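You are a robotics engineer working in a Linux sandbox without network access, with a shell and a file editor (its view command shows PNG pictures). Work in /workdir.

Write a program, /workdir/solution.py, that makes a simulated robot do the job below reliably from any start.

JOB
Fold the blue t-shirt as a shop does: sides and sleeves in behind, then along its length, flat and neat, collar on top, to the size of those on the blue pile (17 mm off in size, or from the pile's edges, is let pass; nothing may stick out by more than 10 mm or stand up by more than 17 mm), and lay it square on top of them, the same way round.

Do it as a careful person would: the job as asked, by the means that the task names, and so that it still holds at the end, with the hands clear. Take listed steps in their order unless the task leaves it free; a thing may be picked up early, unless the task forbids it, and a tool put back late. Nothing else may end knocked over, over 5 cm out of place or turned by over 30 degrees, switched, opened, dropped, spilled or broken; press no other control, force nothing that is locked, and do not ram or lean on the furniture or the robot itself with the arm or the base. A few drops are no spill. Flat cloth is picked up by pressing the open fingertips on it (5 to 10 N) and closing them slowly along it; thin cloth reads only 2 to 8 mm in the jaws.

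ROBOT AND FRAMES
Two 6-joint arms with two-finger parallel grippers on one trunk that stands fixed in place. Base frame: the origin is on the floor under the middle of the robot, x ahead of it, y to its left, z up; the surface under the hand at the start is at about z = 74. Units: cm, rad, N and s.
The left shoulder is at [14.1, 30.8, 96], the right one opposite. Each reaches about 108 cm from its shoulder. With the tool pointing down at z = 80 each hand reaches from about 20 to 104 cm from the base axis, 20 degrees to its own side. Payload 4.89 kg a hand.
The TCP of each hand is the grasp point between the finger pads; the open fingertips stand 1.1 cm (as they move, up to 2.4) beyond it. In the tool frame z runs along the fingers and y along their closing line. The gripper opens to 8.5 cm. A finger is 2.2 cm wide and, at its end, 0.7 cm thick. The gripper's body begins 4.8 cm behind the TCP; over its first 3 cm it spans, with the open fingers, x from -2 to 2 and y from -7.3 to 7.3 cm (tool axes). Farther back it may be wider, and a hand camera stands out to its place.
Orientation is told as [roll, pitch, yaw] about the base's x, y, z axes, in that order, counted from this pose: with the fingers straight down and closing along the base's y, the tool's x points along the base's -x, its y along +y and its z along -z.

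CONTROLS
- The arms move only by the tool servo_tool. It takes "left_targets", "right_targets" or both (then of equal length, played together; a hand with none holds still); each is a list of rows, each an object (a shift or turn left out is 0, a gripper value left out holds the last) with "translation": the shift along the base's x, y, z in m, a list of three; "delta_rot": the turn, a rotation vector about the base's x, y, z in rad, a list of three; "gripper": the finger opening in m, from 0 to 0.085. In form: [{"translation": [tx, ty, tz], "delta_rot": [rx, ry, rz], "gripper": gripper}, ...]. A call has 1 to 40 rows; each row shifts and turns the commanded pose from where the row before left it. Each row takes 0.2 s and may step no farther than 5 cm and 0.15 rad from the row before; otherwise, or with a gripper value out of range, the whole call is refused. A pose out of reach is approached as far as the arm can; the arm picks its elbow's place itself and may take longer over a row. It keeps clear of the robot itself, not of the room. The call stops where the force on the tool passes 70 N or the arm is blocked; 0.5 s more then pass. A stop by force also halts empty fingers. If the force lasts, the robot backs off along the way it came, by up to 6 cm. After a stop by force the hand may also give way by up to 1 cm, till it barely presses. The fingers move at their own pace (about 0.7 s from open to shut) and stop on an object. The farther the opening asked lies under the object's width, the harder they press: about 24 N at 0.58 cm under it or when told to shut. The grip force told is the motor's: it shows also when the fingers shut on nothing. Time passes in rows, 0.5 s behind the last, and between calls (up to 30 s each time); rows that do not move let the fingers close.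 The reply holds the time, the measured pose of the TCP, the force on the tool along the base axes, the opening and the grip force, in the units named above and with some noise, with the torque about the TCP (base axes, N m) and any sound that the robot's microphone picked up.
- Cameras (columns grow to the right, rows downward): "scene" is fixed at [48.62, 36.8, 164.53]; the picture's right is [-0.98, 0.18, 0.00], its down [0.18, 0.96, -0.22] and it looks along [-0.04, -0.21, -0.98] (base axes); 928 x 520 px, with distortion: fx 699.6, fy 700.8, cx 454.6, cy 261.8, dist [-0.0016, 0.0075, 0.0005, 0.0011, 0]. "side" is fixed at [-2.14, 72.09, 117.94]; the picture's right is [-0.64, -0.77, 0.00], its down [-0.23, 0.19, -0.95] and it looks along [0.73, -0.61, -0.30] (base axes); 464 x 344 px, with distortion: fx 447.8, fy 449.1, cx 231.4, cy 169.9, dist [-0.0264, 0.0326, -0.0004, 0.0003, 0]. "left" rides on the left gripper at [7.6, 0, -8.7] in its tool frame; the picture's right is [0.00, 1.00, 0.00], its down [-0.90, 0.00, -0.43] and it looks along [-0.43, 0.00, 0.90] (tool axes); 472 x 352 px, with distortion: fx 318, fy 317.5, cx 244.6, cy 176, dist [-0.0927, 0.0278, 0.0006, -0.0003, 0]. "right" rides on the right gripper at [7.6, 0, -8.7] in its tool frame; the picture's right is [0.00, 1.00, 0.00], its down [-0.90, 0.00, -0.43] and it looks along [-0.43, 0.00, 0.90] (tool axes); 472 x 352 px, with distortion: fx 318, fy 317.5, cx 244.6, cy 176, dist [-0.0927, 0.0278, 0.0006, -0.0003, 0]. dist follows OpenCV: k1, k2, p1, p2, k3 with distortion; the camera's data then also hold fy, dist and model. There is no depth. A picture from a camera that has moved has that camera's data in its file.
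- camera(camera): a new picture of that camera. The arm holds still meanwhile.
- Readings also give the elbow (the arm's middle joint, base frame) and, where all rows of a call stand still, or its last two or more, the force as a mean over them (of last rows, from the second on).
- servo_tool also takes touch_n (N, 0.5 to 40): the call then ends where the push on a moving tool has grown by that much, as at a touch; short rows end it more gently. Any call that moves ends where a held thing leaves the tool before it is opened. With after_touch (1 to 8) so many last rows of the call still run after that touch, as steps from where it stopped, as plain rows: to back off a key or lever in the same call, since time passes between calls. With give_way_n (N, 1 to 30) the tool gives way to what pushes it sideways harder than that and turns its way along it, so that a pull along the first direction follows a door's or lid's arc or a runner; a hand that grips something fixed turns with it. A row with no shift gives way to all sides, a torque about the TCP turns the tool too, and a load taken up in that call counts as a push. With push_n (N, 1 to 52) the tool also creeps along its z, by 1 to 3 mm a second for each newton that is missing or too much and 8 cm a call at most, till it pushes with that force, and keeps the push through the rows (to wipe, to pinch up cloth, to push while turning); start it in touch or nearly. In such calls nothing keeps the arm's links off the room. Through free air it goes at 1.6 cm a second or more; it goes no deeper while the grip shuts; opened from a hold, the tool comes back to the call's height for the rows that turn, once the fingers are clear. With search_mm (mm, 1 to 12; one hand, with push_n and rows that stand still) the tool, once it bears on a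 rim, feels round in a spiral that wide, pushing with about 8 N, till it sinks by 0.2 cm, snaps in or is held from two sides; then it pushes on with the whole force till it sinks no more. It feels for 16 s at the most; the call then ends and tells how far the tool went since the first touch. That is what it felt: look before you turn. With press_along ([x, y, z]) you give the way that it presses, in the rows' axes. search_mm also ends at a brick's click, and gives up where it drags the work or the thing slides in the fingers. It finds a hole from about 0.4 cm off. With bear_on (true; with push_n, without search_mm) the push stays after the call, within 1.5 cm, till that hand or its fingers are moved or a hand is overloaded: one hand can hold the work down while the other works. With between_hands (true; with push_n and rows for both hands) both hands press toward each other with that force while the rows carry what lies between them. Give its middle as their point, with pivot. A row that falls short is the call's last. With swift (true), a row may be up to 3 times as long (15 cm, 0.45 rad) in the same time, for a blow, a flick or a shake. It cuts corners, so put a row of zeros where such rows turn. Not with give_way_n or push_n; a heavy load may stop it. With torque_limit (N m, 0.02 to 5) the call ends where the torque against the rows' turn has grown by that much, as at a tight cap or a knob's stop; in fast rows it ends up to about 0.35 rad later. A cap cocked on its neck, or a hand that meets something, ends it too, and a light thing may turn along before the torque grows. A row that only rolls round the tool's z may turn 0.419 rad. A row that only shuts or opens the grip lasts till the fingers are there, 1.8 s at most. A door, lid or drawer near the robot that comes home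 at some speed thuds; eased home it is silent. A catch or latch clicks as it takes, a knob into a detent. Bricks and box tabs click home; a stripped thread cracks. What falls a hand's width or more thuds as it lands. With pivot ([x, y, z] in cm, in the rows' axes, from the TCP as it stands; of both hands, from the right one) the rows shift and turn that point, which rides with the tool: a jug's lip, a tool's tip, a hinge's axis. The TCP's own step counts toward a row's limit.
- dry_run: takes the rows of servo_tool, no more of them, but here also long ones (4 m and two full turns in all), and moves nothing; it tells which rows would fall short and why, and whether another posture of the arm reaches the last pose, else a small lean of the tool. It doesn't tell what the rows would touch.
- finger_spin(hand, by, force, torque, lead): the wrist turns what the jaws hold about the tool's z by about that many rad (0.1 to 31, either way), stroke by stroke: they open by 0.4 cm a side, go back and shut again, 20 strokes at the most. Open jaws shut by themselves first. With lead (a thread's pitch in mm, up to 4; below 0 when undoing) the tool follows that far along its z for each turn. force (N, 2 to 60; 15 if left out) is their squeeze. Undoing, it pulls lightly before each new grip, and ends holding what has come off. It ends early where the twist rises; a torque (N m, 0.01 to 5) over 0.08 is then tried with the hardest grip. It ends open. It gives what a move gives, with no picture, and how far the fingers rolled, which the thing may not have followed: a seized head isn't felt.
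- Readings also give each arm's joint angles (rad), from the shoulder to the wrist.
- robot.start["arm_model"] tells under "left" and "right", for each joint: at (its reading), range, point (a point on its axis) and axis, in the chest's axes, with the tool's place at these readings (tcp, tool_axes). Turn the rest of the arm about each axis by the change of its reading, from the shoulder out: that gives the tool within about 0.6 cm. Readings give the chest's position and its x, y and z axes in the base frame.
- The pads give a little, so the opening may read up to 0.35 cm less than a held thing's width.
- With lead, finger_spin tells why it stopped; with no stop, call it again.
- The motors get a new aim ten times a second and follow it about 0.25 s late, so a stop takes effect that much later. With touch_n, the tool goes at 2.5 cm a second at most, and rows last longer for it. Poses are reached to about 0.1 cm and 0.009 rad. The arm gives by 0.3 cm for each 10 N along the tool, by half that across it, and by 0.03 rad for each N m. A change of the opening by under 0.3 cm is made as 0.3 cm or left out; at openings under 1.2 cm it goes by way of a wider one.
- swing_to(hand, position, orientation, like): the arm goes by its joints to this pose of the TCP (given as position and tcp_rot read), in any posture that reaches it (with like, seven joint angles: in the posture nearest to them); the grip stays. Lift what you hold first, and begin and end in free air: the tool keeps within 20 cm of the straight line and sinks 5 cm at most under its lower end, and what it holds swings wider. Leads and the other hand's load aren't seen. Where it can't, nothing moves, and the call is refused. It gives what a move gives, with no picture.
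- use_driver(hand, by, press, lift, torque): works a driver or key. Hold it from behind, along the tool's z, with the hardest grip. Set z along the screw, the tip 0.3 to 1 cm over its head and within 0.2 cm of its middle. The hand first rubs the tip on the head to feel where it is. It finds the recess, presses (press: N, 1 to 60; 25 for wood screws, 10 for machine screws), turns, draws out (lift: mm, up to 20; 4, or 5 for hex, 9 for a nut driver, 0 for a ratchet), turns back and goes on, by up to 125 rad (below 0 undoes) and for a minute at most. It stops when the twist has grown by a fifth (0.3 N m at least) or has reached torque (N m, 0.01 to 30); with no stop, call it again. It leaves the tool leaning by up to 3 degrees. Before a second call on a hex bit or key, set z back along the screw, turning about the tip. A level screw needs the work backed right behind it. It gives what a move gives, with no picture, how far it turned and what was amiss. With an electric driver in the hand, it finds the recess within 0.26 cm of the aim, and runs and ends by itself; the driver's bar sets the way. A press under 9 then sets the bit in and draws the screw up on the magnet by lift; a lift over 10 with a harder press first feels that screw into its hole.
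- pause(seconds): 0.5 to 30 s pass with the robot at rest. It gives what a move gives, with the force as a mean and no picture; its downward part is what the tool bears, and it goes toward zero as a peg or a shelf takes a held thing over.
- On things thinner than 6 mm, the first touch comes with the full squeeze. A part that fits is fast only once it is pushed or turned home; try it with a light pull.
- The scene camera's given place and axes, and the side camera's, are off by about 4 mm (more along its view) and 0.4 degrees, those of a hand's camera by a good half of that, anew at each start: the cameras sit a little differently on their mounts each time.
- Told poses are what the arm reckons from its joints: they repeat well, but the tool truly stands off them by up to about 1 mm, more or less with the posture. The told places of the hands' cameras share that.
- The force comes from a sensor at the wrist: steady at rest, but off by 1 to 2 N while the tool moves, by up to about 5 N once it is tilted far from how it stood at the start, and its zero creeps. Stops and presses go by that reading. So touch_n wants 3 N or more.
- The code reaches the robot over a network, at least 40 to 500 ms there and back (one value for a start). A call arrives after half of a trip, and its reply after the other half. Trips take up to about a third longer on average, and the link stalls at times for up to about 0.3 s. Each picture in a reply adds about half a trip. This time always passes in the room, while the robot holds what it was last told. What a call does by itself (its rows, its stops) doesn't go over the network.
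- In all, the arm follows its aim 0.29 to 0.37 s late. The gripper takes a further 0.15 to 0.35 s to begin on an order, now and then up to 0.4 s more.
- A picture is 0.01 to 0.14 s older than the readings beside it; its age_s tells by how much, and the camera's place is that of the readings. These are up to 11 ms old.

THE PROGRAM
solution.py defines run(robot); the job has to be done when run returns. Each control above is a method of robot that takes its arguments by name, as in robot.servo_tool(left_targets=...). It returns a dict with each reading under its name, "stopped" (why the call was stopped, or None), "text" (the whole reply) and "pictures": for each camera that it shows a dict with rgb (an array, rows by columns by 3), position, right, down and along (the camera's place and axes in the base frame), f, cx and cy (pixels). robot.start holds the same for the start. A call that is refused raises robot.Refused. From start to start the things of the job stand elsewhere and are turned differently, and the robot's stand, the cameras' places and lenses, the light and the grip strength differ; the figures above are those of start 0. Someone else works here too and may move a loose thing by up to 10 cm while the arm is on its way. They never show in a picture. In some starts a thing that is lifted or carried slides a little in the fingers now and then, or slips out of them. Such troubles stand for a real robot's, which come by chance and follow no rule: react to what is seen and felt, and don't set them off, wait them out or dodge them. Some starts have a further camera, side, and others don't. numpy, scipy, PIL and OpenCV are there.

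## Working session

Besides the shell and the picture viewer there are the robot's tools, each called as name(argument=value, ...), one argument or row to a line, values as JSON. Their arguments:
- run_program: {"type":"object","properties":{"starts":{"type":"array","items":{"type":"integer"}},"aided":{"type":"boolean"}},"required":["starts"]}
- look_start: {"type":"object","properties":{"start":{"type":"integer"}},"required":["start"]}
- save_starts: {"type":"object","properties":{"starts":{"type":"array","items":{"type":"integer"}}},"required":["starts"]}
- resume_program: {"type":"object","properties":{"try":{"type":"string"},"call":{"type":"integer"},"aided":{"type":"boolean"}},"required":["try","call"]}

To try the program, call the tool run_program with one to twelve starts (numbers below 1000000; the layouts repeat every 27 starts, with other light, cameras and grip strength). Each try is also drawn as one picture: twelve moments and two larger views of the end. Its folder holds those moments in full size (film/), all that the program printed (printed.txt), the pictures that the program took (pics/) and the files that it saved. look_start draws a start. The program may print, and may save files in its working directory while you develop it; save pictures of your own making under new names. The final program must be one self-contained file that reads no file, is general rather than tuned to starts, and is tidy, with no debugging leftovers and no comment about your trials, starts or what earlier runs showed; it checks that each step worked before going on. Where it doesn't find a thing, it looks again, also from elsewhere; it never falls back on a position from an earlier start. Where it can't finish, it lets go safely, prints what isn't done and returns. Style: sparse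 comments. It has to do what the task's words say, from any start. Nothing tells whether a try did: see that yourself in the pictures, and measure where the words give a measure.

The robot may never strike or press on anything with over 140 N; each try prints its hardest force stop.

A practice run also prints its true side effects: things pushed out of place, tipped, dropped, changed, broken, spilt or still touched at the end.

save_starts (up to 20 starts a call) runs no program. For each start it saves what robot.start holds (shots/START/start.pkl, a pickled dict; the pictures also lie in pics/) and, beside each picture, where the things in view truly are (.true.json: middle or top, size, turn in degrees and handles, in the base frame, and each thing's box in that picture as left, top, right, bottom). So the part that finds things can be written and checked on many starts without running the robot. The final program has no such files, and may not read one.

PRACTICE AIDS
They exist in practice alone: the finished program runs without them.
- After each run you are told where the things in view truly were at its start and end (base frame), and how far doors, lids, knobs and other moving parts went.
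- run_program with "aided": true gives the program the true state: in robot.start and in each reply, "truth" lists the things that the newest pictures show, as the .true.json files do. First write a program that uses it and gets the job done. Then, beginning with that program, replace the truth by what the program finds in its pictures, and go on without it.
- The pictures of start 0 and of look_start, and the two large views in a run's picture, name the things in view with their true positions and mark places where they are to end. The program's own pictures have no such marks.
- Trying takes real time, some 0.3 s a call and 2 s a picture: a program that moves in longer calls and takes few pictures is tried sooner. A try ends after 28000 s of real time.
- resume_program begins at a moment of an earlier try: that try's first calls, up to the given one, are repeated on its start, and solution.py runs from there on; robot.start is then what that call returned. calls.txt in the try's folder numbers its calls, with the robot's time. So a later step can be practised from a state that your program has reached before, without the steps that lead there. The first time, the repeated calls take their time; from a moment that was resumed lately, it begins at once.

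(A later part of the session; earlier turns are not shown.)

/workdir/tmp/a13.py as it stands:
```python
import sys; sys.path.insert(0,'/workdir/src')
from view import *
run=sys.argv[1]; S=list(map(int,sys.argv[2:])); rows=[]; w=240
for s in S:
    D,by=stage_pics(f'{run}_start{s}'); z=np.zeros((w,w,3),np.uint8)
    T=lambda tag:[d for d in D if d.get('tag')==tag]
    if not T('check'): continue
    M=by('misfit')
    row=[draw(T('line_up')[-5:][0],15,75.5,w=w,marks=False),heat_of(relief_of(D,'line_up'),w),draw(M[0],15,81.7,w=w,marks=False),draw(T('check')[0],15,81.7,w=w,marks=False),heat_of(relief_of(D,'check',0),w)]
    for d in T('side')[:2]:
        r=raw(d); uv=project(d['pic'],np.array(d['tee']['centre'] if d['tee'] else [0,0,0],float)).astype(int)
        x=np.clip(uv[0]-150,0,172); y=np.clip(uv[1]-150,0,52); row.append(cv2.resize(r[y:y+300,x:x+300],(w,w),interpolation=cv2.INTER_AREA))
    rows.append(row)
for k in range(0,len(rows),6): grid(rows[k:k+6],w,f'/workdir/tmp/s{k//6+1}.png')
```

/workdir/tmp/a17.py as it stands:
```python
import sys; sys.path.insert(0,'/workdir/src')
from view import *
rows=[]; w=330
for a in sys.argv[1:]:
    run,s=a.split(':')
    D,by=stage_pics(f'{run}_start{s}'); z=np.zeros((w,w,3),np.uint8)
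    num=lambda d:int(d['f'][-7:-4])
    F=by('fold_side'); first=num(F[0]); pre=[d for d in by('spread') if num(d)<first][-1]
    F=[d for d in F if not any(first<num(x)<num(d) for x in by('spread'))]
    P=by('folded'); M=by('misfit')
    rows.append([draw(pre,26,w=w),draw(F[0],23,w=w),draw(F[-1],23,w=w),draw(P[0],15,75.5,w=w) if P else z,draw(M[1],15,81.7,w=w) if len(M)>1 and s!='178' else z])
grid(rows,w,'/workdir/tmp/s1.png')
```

View /workdir/tmp/s1.png

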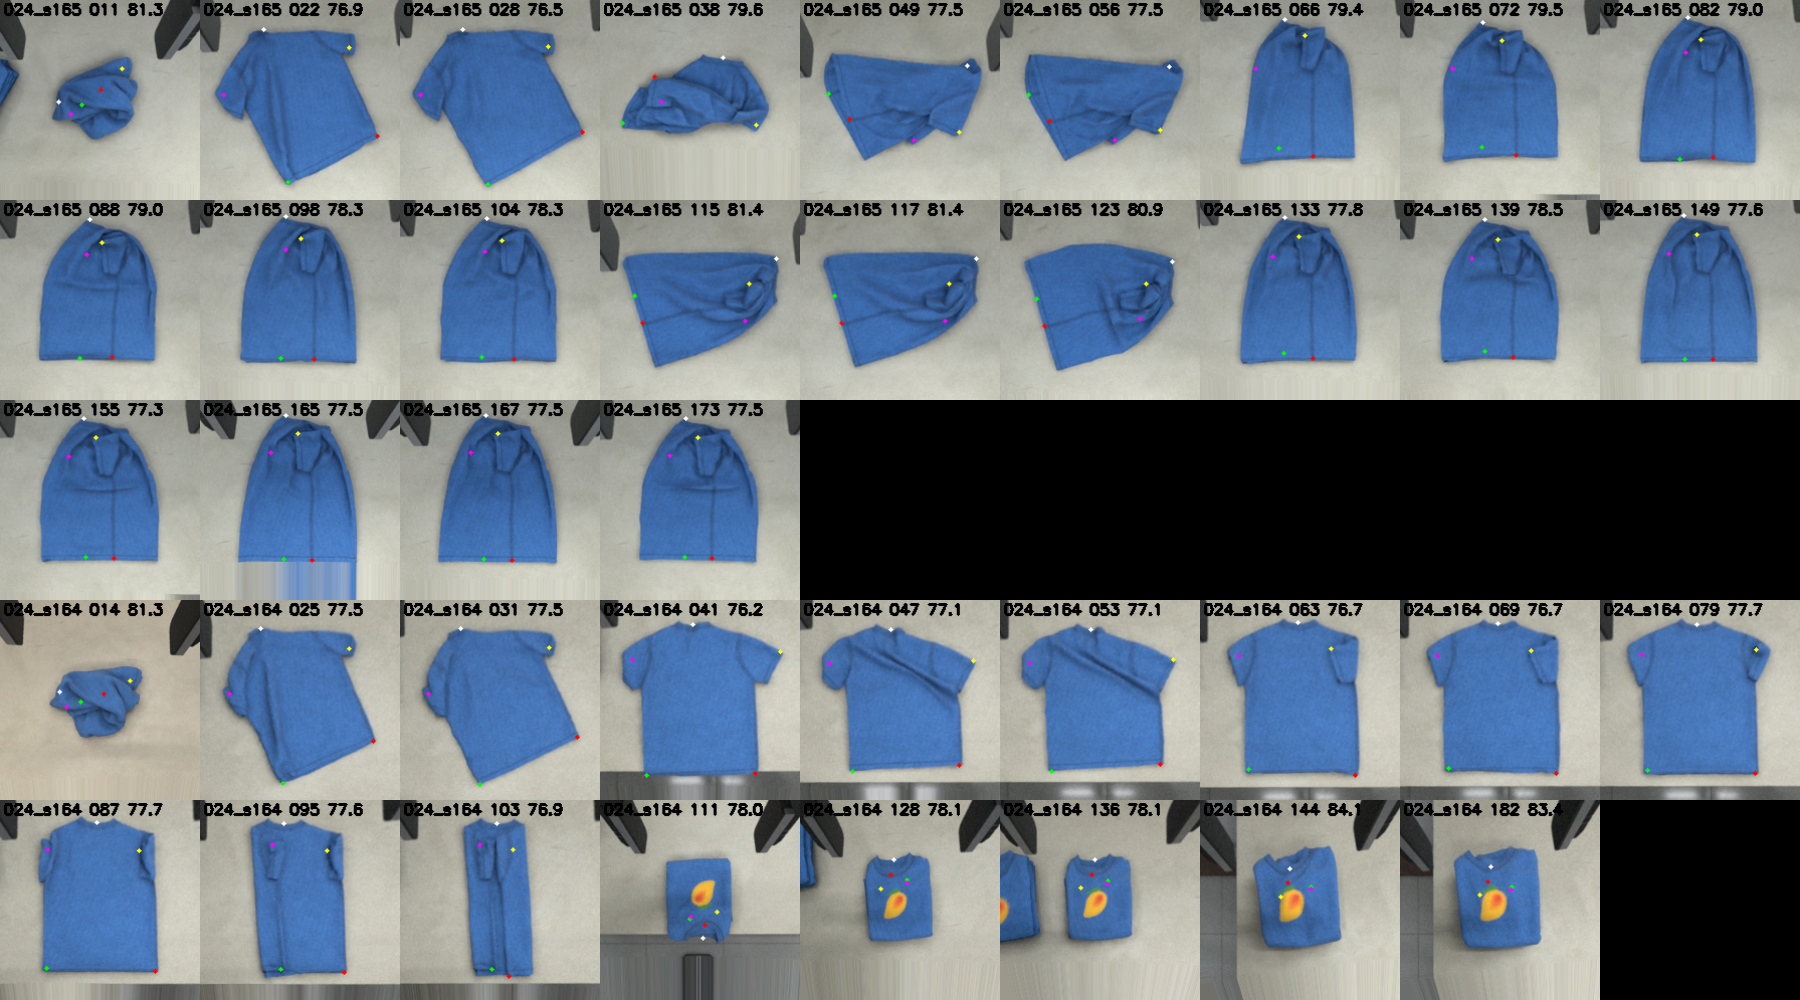

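```bash
cd /workdir; sed -n 296,500p src/c_job.py
```

```text
        shares /= shares[-1]
        best = np.inf, None, None
        for hand, back, side, start in itertools.product(HANDS, (0, 3, 6), (0, 1), np.arange(-6, 7) * np.pi / 6):
            whole = turn - side * 2 * np.pi * np.sign(turn)
            over = 0.3 * np.clip(whole / 0.6, -1, 1)
            yaw = rig.arm[hand].swing(at(path[-1], 0), DOWN) + start - whole
            cost = 0.1 * back + 0.4 * abs(whole) + 0.03 * abs(start - whole / 2) - 0.004 * SIDE[hand] * path[-1][1]
            way = []
            for xy, turned in zip([box.middle, *path, path[-1]], [0, *(whole + over) * shares, whole]):
                p = at(xy - back * heading(bearing(box.along) + turned), TABLE + 2.2)
                if cost >= best[0] or abs(yaw + turned - rig.arm[hand].swing(p, DOWN)) > 2.8:
                    break
                p, R = rig.reaching(hand, p, spin(UP, yaw + turned) @ DOWN)
                if rig.balls(hand, (p, R)) is None:
                    break
                cost += np.arccos(min(-R[2, 2], 1)) / len(path) + 4 * abs(R[2, 1])
                way.append((p, R))
            if len(way) == len(path) + 2 and cost < best[0] and rig.spares_other(hand, way):
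                best = cost, hand, way
        _, hand, way = best
        if way is None:
            raise Trouble("the shirt can't be slid to its place")
        log("slide", hand, best[0], box.middle, np.array(path[-1]), turn)  #D
        p, R = way[0]
        rig.travel({hand: (at(p, TABLE + thick + 2), R), OTHER[hand]: rig.park(hand, way)}, grip=OPEN)
        rig.move({hand: [(at(p, TABLE + 0.5), R)]}, speed=0.4, touch_n=3)
        z = rig.pose(hand)[0][2]
        way = [(at(q, z), S) for q, S in way[1:-1] + way[-2:]]
        rig.move({hand: way}, speed=3.0, push_n=4.0, press_along=[0, 0, -1])
        p, R = rig.pose(hand)
        rig.move({hand: [(p + 9 * UP, R)]})
        self.seen_at = np.array(path[-1])

    # Spreading

    def hang_and_lay(self, way, by_hem):
        """Lifts the shirt with both hands, draws it taut and lays it down with a sweep along way * x."""
        rig = self.rig
        held = {h: rig.pose(h) for h in HANDS}
        line = (held["left"][0] - held["right"][0])[:2]
        yaws = {h: np.clip(wrap(yaw_of(R) + np.pi / 2 - bearing(line)), -2.2, 2.2) for h, (_, R) in held.items()}
        near, y = self.spot
        length, widest = (SHIRT_LENGTH - 3.5, HEM_WIDTH + 0.4) if by_hem else (SHIRT_LENGTH - 4.5, 48)
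        end = near + (2 if way < 0 else length + 4)
        begin, top = end - way * (length + 9), TABLE + length + 5
        dip = by_hem and way < 0

        def both(x, z, span, lean=0.0):
            keys = {}
            for h in HANDS:
                for back in np.arange(0, 30):
                    p = np.array([x + back * np.sign(60 - x), y + SIDE[h] * span / 2, z])
                    keys[h] = rig.reaching(h, p, pointing([lean, 0, -1], yaws[h]))
                    if rig.balls(h, keys[h]) is not None:
                        break
            if abs(keys["left"][0][0] - keys["right"][0][0]) > 0.5:
                return both(max((key[0][0] for key in keys.values()), key=lambda k: abs(k - x)), z, span, lean)
            return keys

        def follow(*keys, speed=4.4, **options):
            self.carry({h: [key[h] for key in keys] for h in HANDS}, speed, **options)

        x = np.clip(near + 18 if dip else begin, 50, 78)
        follow({h: rig.reaching(h, p + 14 * UP, R) for h, (p, R) in held.items()}, both(x, top, norm(line)), speed=4.8)
        apart = {h: (at([p[0], y + SIDE[h] * widest / 2], p[2]), R) for h, (p, R) in zip(HANDS, map(rig.pose, HANDS))}
        follow(apart, speed=0.35, touch_n=3.5)
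        span = norm(rig.pose("left")[0] - rig.pose("right")[0]) - 0.8
        log("span", span, way, by_hem)  #D
        keys = [both(x + 4, top - 5, span), both(begin - 2, top - 25, span, -0.1)] if dip else []
        follow(*keys, both(begin, top, span), both(begin + way * 4, top - 5, span),
               both(begin + way * (0.55 * length + 4), top - 5 - length / 2, span, -way * 0.2),
               both(end - way * 4, TABLE + 5, span, -way * 0.5), both(end, TABLE + 3, span, -way * 0.5))
        if by_hem:
            keys = [both(end + way * d, TABLE + z, span) for d, z in ((-1.2, 3.2), (3, 3.2), (4, 9))]
            self.release({h: [key[h] for key in keys] for h in HANDS})
        else:
            rig.servo({h: [nudge(0, gripper=0.035), nudge(0), nudge(0)] for h in HANDS})
            rig.move({h: [key] for h, key in both(end + way * 3, TABLE + 9, span, -way * 0.5).items()})
        self.trail = -way * AHEAD

    def lay_by(self, patch, spots, by_hem=False):
        """Lays the shirt anew by two spots (place, way inward), front down if that shows; tells whether it did."""
        deeper = 0.9 * (self.misses % 4)
        ways = self.rig.choose([pinch_job(xy + deeper * inward, inward, 4.0) for xy, inward in spots])
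        if ways is None:
            self.shove(patch)
            return False
        if not self.grasp(ways, 4.0, patch):
            self.misses += 1
            return False
        self.misses = 0
        left, right = (ways[h][1][0][:2] for h in HANDS)
        body_ahead = perp(left - right) @ (patch.middle - right) < 0
        self.seen_at = self.spot + [SHIRT_LENGTH / 2, 0]
        self.hang_and_lay(-1 if by_hem and body_ahead == (patch.motif is None) else 1, by_hem)
        return True

    def shove(self, patch):
        """Slides the shirt toward the middle of the spot."""
        way = self.spot + [SHIRT_LENGTH / 2, 0] - patch.middle
        self.slide(Box(patch.middle, AHEAD), [patch.middle + unit(way) * np.clip(norm(way), 7, 22)], thick=8)

    def stretch(self, patch, shirt):
        """Presses on both sides where the body is narrowest and draws them apart, which opens a pleat."""
        low, high = (widths(patch, shirt, np.arange(v, v + 9)).mean() for v in (3, 12))
        rows = np.array([7.0, 16.0]) + 5 * (high < low - 0.2)
        pull = np.clip(BODY_WIDTH - min(low, high), 0, 5) / 2 + 0.7
        jobs = []
        for side in (1, -1):
            a, b = (shirt.place(side * (patch.extent(shirt, 0, side, v) - 0.5), v) for v in rows)
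            jobs.append([(cost, [footing((a + b) / 2 + d * side * shirt.across, R, OPEN) for d in (0, pull)])
                         for cost, R in stances(b - a)])
        ways = self.rig.choose(jobs)
        moves = ways and self.press(ways, OPEN, patch, 6.0)
        log("stretch", low, high, pull, bool(moves))  #D
        if moves:
            for h, ((p, _), (q, _)) in ways.items():
                moves[h] += [nudge((q - p) / 4)] * 4 + [nudge(0), nudge(UP), nudge(4 * UP)]
            self.rig.servo(moves)

    def spread(self, afresh):
        """Lays the shirt out flat on its front; gives its patch and box."""
        by_hem, stretched, self.misses = 0, False, 2 * afresh
        for attempt in range(18):
            patch = self.shirt(50.0, 0.8) if attempt == 0 else self.shirt(64.0)
            hems = patch.hems() if patch.area > 0.35 * SHIRT_LENGTH ** 2 else []
            fit, hem = max(hems, key=lambda end: end[0] - 0.01 * abs(end[1].width - HEM_WIDTH), default=(0, None))
            shirt = patch.spread(hem) if fit > 0.85 else None
            log("spread", attempt, patch.area, np.array([e[0] for e in hems[:3]]), fit, patch.motif, patch.outline[:, 0].min() - self.edge)  #D
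            placed = norm(patch.middle - self.spot - [SHIRT_LENGTH / 2, 0]) < 9 and (attempt > 0 or not afresh)
            if shirt and placed and lies_flat(patch, shirt, 0.3 * stretched + 0.1 * max(attempt - 5, 0)):
                return patch, shirt
            stretched = bool(shirt) and not stretched and 26 < shirt.width < BODY_WIDTH - 0.4
            try:
                if patch.outline[:, 0].min() < self.edge + 0.4:
                    self.shove(patch)
                    stretched = False
                elif stretched:
                    self.stretch(patch, shirt)
                elif fit > 0.8 and by_hem < (3 if fit > 0.92 else 1):
                    spots = [(patch.corner(hem, side) - 1.9 * side * hem.across, hem.along) for side in (1, -1)]
                    by_hem += self.lay_by(patch, spots, True)
                else:
                    tips = loose_corners(patch, self.trail)
                    if self.lay_by(patch, [(tip + 0.7 * patch.inward(tip), patch.inward(tip)) for tip in tips]):
                        by_hem = 0
            except Trouble as trouble:
                log("trouble", str(trouble))  #D
                self.set_down()
                by_hem = 0
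        raise Trouble("the shirt could not be spread")

    # Folding

    def in_place(self, patch, shirt, side):
        """Looks at the shirt again and checks that its hem and that side lie as they did in patch."""
        self.seen_at = shirt.place(0, SHIRT_LENGTH / 2)
        now = self.shirt(58.0)
        edges = [np.append(p.extent(shirt, 0, side, [4, 20]), p.extent(shirt, 1, -1, side * 5)) for p in (patch, now)]
        log("kept", edges[1] - edges[0])  #D
        if abs(edges[1] - edges[0]).max() > 2.2 + self.slack:
            raise Trouble("the shirt didn't stay in its place while it was folded")
        return now

    def fold_sleeves(self, patch, shirt):
        """Folds the sleeves onto the back, where the sides will wrap them so that they can't swing out."""
        creases = {side: np.clip(patch.extent(shirt, 0, side, SLEEVE_ROW) - 4.6, 14.2, 16.6) for side in (1, -1)}
        for attempt in range(5):
            beyond = {side: patch.extent(shirt, 0, side, SLEEVE_ROW) - crease for side, crease in creases.items()}
            log("sleeves", np.array(list(creases.values())), np.array(list(beyond.values())))  #D
            opening = 2.8 + 0.5 * attempt
            jobs = [fold_job(shirt.place(side * (creases[side] + b), SLEEVE_ROW), -side * shirt.across, b, 0,
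                             FOLD_TWISTS, land=1.4, bite=1.8 + 0.2 * attempt, opening=opening, scoop=0.1, wipe=1.7)
                    for side, b in beyond.items() if b >= 3.2]
            if not jobs:
                return patch
            ways = self.rig.choose(jobs) or self.rig.choose(jobs[:1])
            if ways is None:
                raise Trouble("the hands can't reach the sleeves")
            self.fold(ways, patch, opening, 3.0)
            patch = self.in_place(patch, shirt, 1)
        raise Trouble("a sleeve could not be folded in")

    def fold_side(self, patch, shirt, side, creases):
        """Folds one side in, over a crease that far from the middle at the hem and at the sleeve."""
        sleeve = np.arange(29.6, 34.7, 0.5)
        out = np.minimum(patch.extent(shirt, 0, side, sleeve), patch.extent(shirt, 0, side, sleeve + 1.4))
        rows = np.array([2.0, sleeve[(out + 0.35 * sleeve).argmax()]])
        for attempt in range(5):
            beyond = patch.extent(shirt, 0, side, rows) - creases
            log("beyond", side, beyond, rows)  #D
            if beyond.max() < 3:
                return patch
            opening = 2.8 + 0.7 * attempt
            ways = self.rig.choose([
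                fold_job(shirt.place(side * (crease + b), v), -side * shirt.across, b, drift * shirt.along, FOLD_TWISTS,
                         land=1.3 + thick, bite=1.8 + 0.4 * attempt, opening=opening, scoop=0.1, wipe=1.8 + thick)
                for v, crease, b, drift, thick in zip(rows, creases, beyond, (-0.35, 0.35), (0, 0.5)) if b >= 3])
            if ways is None:
                raise Trouble("the hands can't reach the shirt's side")
            self.fold(ways, patch, opening, 3.0)
            patch = self.in_place(patch, shirt, -side)
        raise Trouble("a side of the shirt could not be folded in")

    def fold_sides(self, patch, shirt):
```

```bash
cd /workdir; grep -v "^\[....\] #" runs/024_start165/log.txt | cut -c1-220 | head -150
```

```text
[   6] survey [[0.27, 23.6], [0.29, 24.0]] [([52.0, 34.0], 226, False, False, 0.68), ([56.0, 64.0], 301, False, True, 0.7), ([53.0, 29.0], 186, False, False, 0.71)]
[  19] pile [56.87, 66.18] -23.9 18.24 22.24 80.56 [0.34, -4.15]
[  19] edge, spot 24.0 [34.0, 0.0]
[  25] spread 0 340.44 [] 0 None 19.32
[  32] changed 0.06 2121
[ 281] span 28.23 1 False
[ 403] spread 1 1239.28 [0.94, 0.82, 0.8] 0.94 None 11.65
[ 403] flat? [3.56, 2.48, 2.21, 2.03, 2.04, 1.94, 1.67] 42.46 [0.83, 0.87, 0.91, 1.0, 0.95, 0.9] [21.12, 20.78] 1239.28
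[ 408] changed 0.04 2377
[ 415] stretch 29.79 30.26 1.91 True
[ 440] spread 2 1282.04 [0.96, 0.83, 0.79] 0.96 None 11.05
[ 440] flat? [1.31, 0.78, 1.05, 1.04, 0.78, 0.6, 0.87] 42.26 [0.82, 0.87, 0.9, 1.0, 0.96, 0.91] [21.48, 20.6] 1282.04
[ 445] changed 0.05 2148
[ 541] span 30.31 -1 True
[ 764] spread 3 596.12 [] 0 None 9.45
[ 770] changed 0.06 2154
[ 977] span 42.39 1 False
[1073] spread 4 868.24 [0.84, 0.81] 0.81 None 25.25
[1080] changed 0.04 2153
[1209] spread 5 872.88 [0.8, 0.72] 0.8 None 24.45
[1217] changed 0.06 2137
[1348] span 29.79 -1 True
[1463] spread 6 981.24 [0.92, 0.79, 0.76] 0.92 None 8.45
[1463] flat? [0.97, 1.57, 2.17, 2.58, 3.18, 3.77, 4.37] 38.11 [0.67, 0.78, 0.86, 0.88, 0.86, 0.71] [13.2, 12.84] 981.24
[1469] changed 0.03 2377
[1476] stretch 30.32 28.63 2.48 True
[1512] spread 7 1003.28 [0.96, 0.76, 0.72] 0.96 None 8.96
[1512] flat? [0.78, 0.98, 0.78, 0.58, 0.78, 0.98, 1.18] 37.24 [0.66, 0.75, 0.82, 0.87, 0.82, 0.7] [13.81, 13.2] 1003.28
[1520] changed 0.07 2142
[1666] span 30.22 -1 True
[1823] spread 8 1050.8 [0.96, 0.78, 0.77] 0.96 None 10.65
[1823] flat? [0.19, 0.39, 0.59, 0.99, 1.19, 1.79, 2.58] 39.26 [0.73, 0.85, 0.88, 0.93, 0.86, 0.71] [13.55, 13.66] 1050.8
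[1829] changed 0.01 2377
[1837] stretch 31.72 30.5 1.55 True
[1867] spread 9 1048.92 [0.96, 0.78, 0.75] 0.96 None 11.21
[1867] flat? [0.17, 0.37, 0.38, 0.37, 0.77, 0.77, 0.77] 38.18 [0.72, 0.83, 0.85, 0.9, 0.83, 0.7] [13.83, 14.4] 1048.92
[1875] changed 0.06 2143
[1988] span 30.07 -1 True
[2100] spread 10 1063.48 [0.96, 0.79, 0.78] 0.96 None 10.65
[2100] flat? [0.2, 0.4, 0.6, 0.6, 1.0, 1.4, 2.2] 39.71 [0.72, 0.88, 0.89, 0.94, 0.87, 0.7] [13.38, 13.62] 1063.48
[2107] changed 0.01 2377
[2114] stretch 31.67 30.78 1.41 True
[2144] spread 11 1071.4 [0.95, 0.76, 0.75] 0.95 None 10.92
[2144] flat? [0.19, 0.39, 0.59, 0.19, 0.39, 0.6, 0.79] 39.24 [0.73, 0.86, 0.88, 0.93, 0.86, 0.72] [13.92, 14.08] 1071.4
[2152] changed 0.08 2144
[2301] span 41.05 1 False
[2375] spread 12 986.44 [0.92, 0.82, 0.76] 0.92 None 21.84
[2381] changed 0.05 2377
[2386] stretch 30.56 27.88 2.86 True
[2414] spread 13 1048.04 [0.95, 0.76, 0.71] 0.95 None 21.19
[2422] changed 0.05 2135
[2511] span 29.6 -1 True
[2607] spread 14 1049.44 [0.95, 0.77, 0.74] 0.95 None 9.85
[2607] flat? [0.19, 0.19, 0.19, 0.59, 1.18, 1.78, 2.78] 39.0 [0.69, 0.87, 0.88, 0.92, 0.87, 0.69] [13.38, 13.23] 1049.44
[2614] changed 0.02 2377
[2622] stretch 31.9 30.55 1.53 True
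[2650] spread 15 1054.92 [0.96, 0.75, 0.73] 0.96 None 10.33
[2650] flat? [0.19, -0.01, -0.21, -0.61, -0.41, 0.19, 0.79] 38.0 [0.68, 0.83, 0.84, 0.89, 0.85, 0.7] [13.93, 13.28] 1054.92
[2656] changed 0.05 2149
[2731] span 29.86 -1 True
[2813] spread 16 1062.48 [0.94, 0.76, 0.74] 0.94 None 8.65
[2813] flat? [-0.2, -0.0, 0.2, 0.6, 1.2, 1.8, 2.6] 39.86 [0.68, 0.88, 0.9, 0.94, 0.89, 0.7] [13.36, 12.85] 1062.48
[2819] changed 0.02 2377
[2824] stretch 31.94 30.6 1.5 True
[2845] spread 17 1075.64 [0.97, 0.76, 0.74] 0.97 None 9.1
[2845] flat? [-0.0, -0.2, -0.2, -0.6, -0.4, -0.0, 0.6] 38.95 [0.7, 0.86, 0.87, 0.92, 0.87, 0.71] [14.01, 13.59] 1075.64
[2851] changed 0.06 2145
[2916] span 30.21 -1 True
[2990] again: the shirt could not be spread
[2999] spread 0 1059.44 [0.93, 0.75, 0.74] 0.93 None 10.57
[3005] changed 0.02 2377
[3011] stretch 32.12 30.4 1.6 True
[3038] spread 1 1071.88 [0.96, 0.75, 0.73] 0.96 None 10.94
[3038] flat? [-0.01, -0.02, -0.22, -0.62, -0.22, 0.18, 0.59] 38.68 [0.7, 0.85, 0.86, 0.91, 0.87, 0.72] [14.2, 13.41] 1071.88
[3045] changed 0.06 2143
[3193] span 29.57 -1 True
```

```bash
cd /workdir; python3 tmp/a17.py 024:172 024:173 024:180 024:187 024:164; cp tmp/s1.png tmp/s3.png; python3 tmp/a13.py 024 172 173 180 187 164 168; python3 tmp/a15.py 024; python3 tmp/a15.py 023; tail -3 runs/024_start178/calls.txt; tail -2 runs/024_start178/log.txt | cut -c1-200
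```

```text
024_start164 L 2 off u -0.11 v -0.28 turn  0.0 reach 25.9 pk 17.6 x 22.9 held [0.73, 0.73] | fold ang -2.8 -> -0.1 mine -2.4 c [ 0.6  -0.94] pile 1.1 rel -0.5
024_start166 L 4 off u -0.27 v -0.11 turn -0.6 reach 26.3 pk 18.5 x 22.9 held [0.88, 0.76] | fold ang -1.8 -> -1.4 mine -3.2 c [ 1.05 -1.44] pile 0.9 rel 0.1
024_start168 L 6 off u -0.20 v -0.03 turn -1.1 reach 26.0 pk 17.7 x 23.0 held [0.68, 0.65] | fold ang -3.3 -> -3.1 mine -2.0 c [-0.05 -1.14] pile 1.1 rel -1.1
024_start172 L10 off u  0.03 v  0.00 turn -0.6 reach 25.8 pk 17.4 x 23.4 held [0.89, 0.82] | fold ang -2.4 ->  1.3 mine -1.5 c [ 0.13 -1.5 ] pile 1.3 rel -1.2
024_start173 L11 off u -0.19 v  0.08 turn -0.6 reach 26.4 pk 18.4 x 23.1 held [0.76, 0.76] | fold ang -2.9 -> -5.3 mine -2.1 c [ 1.51 -1.34] pile 0.9 rel 0.7
024_start178 L16 off u  0.05 v  0.04 turn -0.0 reach 25.9 pk 17.5 x 22.6 held [1.08, 1.08] | fold ang -1.4 ->  1.2 mine -0.5 c [ 1.   -0.55] pile 0.9 rel 0.1
024_start180 L18 off u -0.12 v -0.06 turn -1.1 reach 26.2 pk 18.1 x 21.9 held [0.92, 0.92] | fold ang -7.4 -> -8.1 mine -2.3 c [-0.44 -0.84] pile 1.3 rel -1.8
024_start185 L23 off u -0.11 v -0.10 turn -1.1 reach 26.0 pk 17.8 x 22.8 held [0.77, 0.66] | fold ang -4.8 -> -3.9 mine -1.8 c [ 1.   -1.39] pile 0.9 rel 0.1
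024_start187 L25 off u -0.20 v  0.08 turn  0.6 reach 26.8 pk 19.1 x 23.4 held [0.85, 0.81] | fold ang -2.0 ->  2.7 mine  1.6 c [ 0.23 -0.67] pile 0.7 rel -0.5
024_start191 L 2 off u -0.08 v -0.36 turn  0.6 reach 26.2 pk 17.3 x 22.6 held [0.68, 0.65] | fold ang  0.8 -> -0.6 mine -3.5 c [ 0.42 -1.16] pile 0.6 rel -0.2
024_start195 L 6 off u -0.18 v  0.01 turn  0.0 reach 25.6 pk 16.9 x 23.3 held [1.36, 1.16] | fold ang -5.6 ->  0.4 mine  1.1 c [ 0.61 -1.04] pile 0.5 rel 0.1
023_start162 L 0 off u -0.25 v -0.23 turn -0.0 reach 26.1 pk 18.0 x 22.8 held [0.68, 0.64] | fold ang -4.7 -> -4.7 mine  0.9 c [-0.13 -0.81] pile 0.2 rel -0.3
023_start169 L 7 off u -0.19 v  0.00 turn -0.6 reach 25.9 pk 17.6 x 23.4 held [1.08, 0.88] | fold ang -1.3 -> -2.5 mine -0.7 c [ 0.59 -1.17] pile 0.7 rel -0.1
023_start173 L11 off u -0.24 v  0.31 turn -0.6 reach 26.1 pk 17.9 x 22.0 held [0.67, 0.63] | fold ang -2.6 -> -3.3 mine -0.9 c [ 0.64 -1.1 ] pile 0.7 rel -0.0
023_start176 L14 off u -0.01 v -0.17 turn -1.1 reach 26.3 pk 18.1 x 22.2 held [0.72, 0.72] | fold ang  0.4 ->  1.5 mine -0.2 c [-0.14 -0.85] pile 0.8 rel -0.9
023_start178 L16 off u -0.21 v -0.20 turn -0.0 reach 26.5 pk 18.6 x 22.6 held [0.78, 0.71] | fold ang -1.3 ->  0.9 mine  1.8 c [-0.4 -0.6] pile 1.0 rel -1.4
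023_start182 L20 off u -0.07 v -0.02 turn -1.7 reach 25.8 pk 17.5 x 22.7 held [0.88, 0.76] | fold ang -2.7 -> -6.8 mine -3.7 c [ 0.  -1.4] pile 0.6 rel -0.6
023_start185 L23 off u -0.08 v -0.06 turn -0.0 reach 26.2 pk 18.2 x 23.1 held [0.84, 0.77] | fold ang -0.1 ->  0.9 mine  0.9 c [ 0.32 -1.19] pile 0.9 rel -0.6
023_start187 L25 off u -0.03 v  0.26 turn  1.1 reach 26.1 pk 17.8 x 22.7 held [0.85, 0.81] | fold ang -3.2 ->  4.9 mine  3.9 c [-0.75 -0.63] pile 0.7 rel -1.4
023_start191 L 2 off u -0.09 v -0.15 turn -0.6 reach 26.6 pk 18.1 x 22.7 held [0.81, 0.75] | fold ang -4.0 -> -4.4 mine -3.6 c [ 0.53 -1.25] pile 0.7 rel -0.2
023_start195 L 6 off u -0.32 v -0.09 turn -0.0 reach 25.8 pk 17.3 x 23.1 held [0.64, 0.6] | fold ang -4.1 ->  4.1 mine -0.4 c [-1.04 -0.92] pile 1.2 rel -2.2
134 317.2 s servo_tool
135 317.5 s camera
136 323.0 s servo_tool
[2333] #135 pic left ([44.0, 68.0, 81.5], 83.6)
[2340] #136 t=323.0 n=22  ('l', [42.14, 48.09, 112.0], 8.49, [0.1, 0.3, 0.1]) ('r', [42.04, -47.91, 112.02], 8.53, [0.1, 0.1, -0.3])
```

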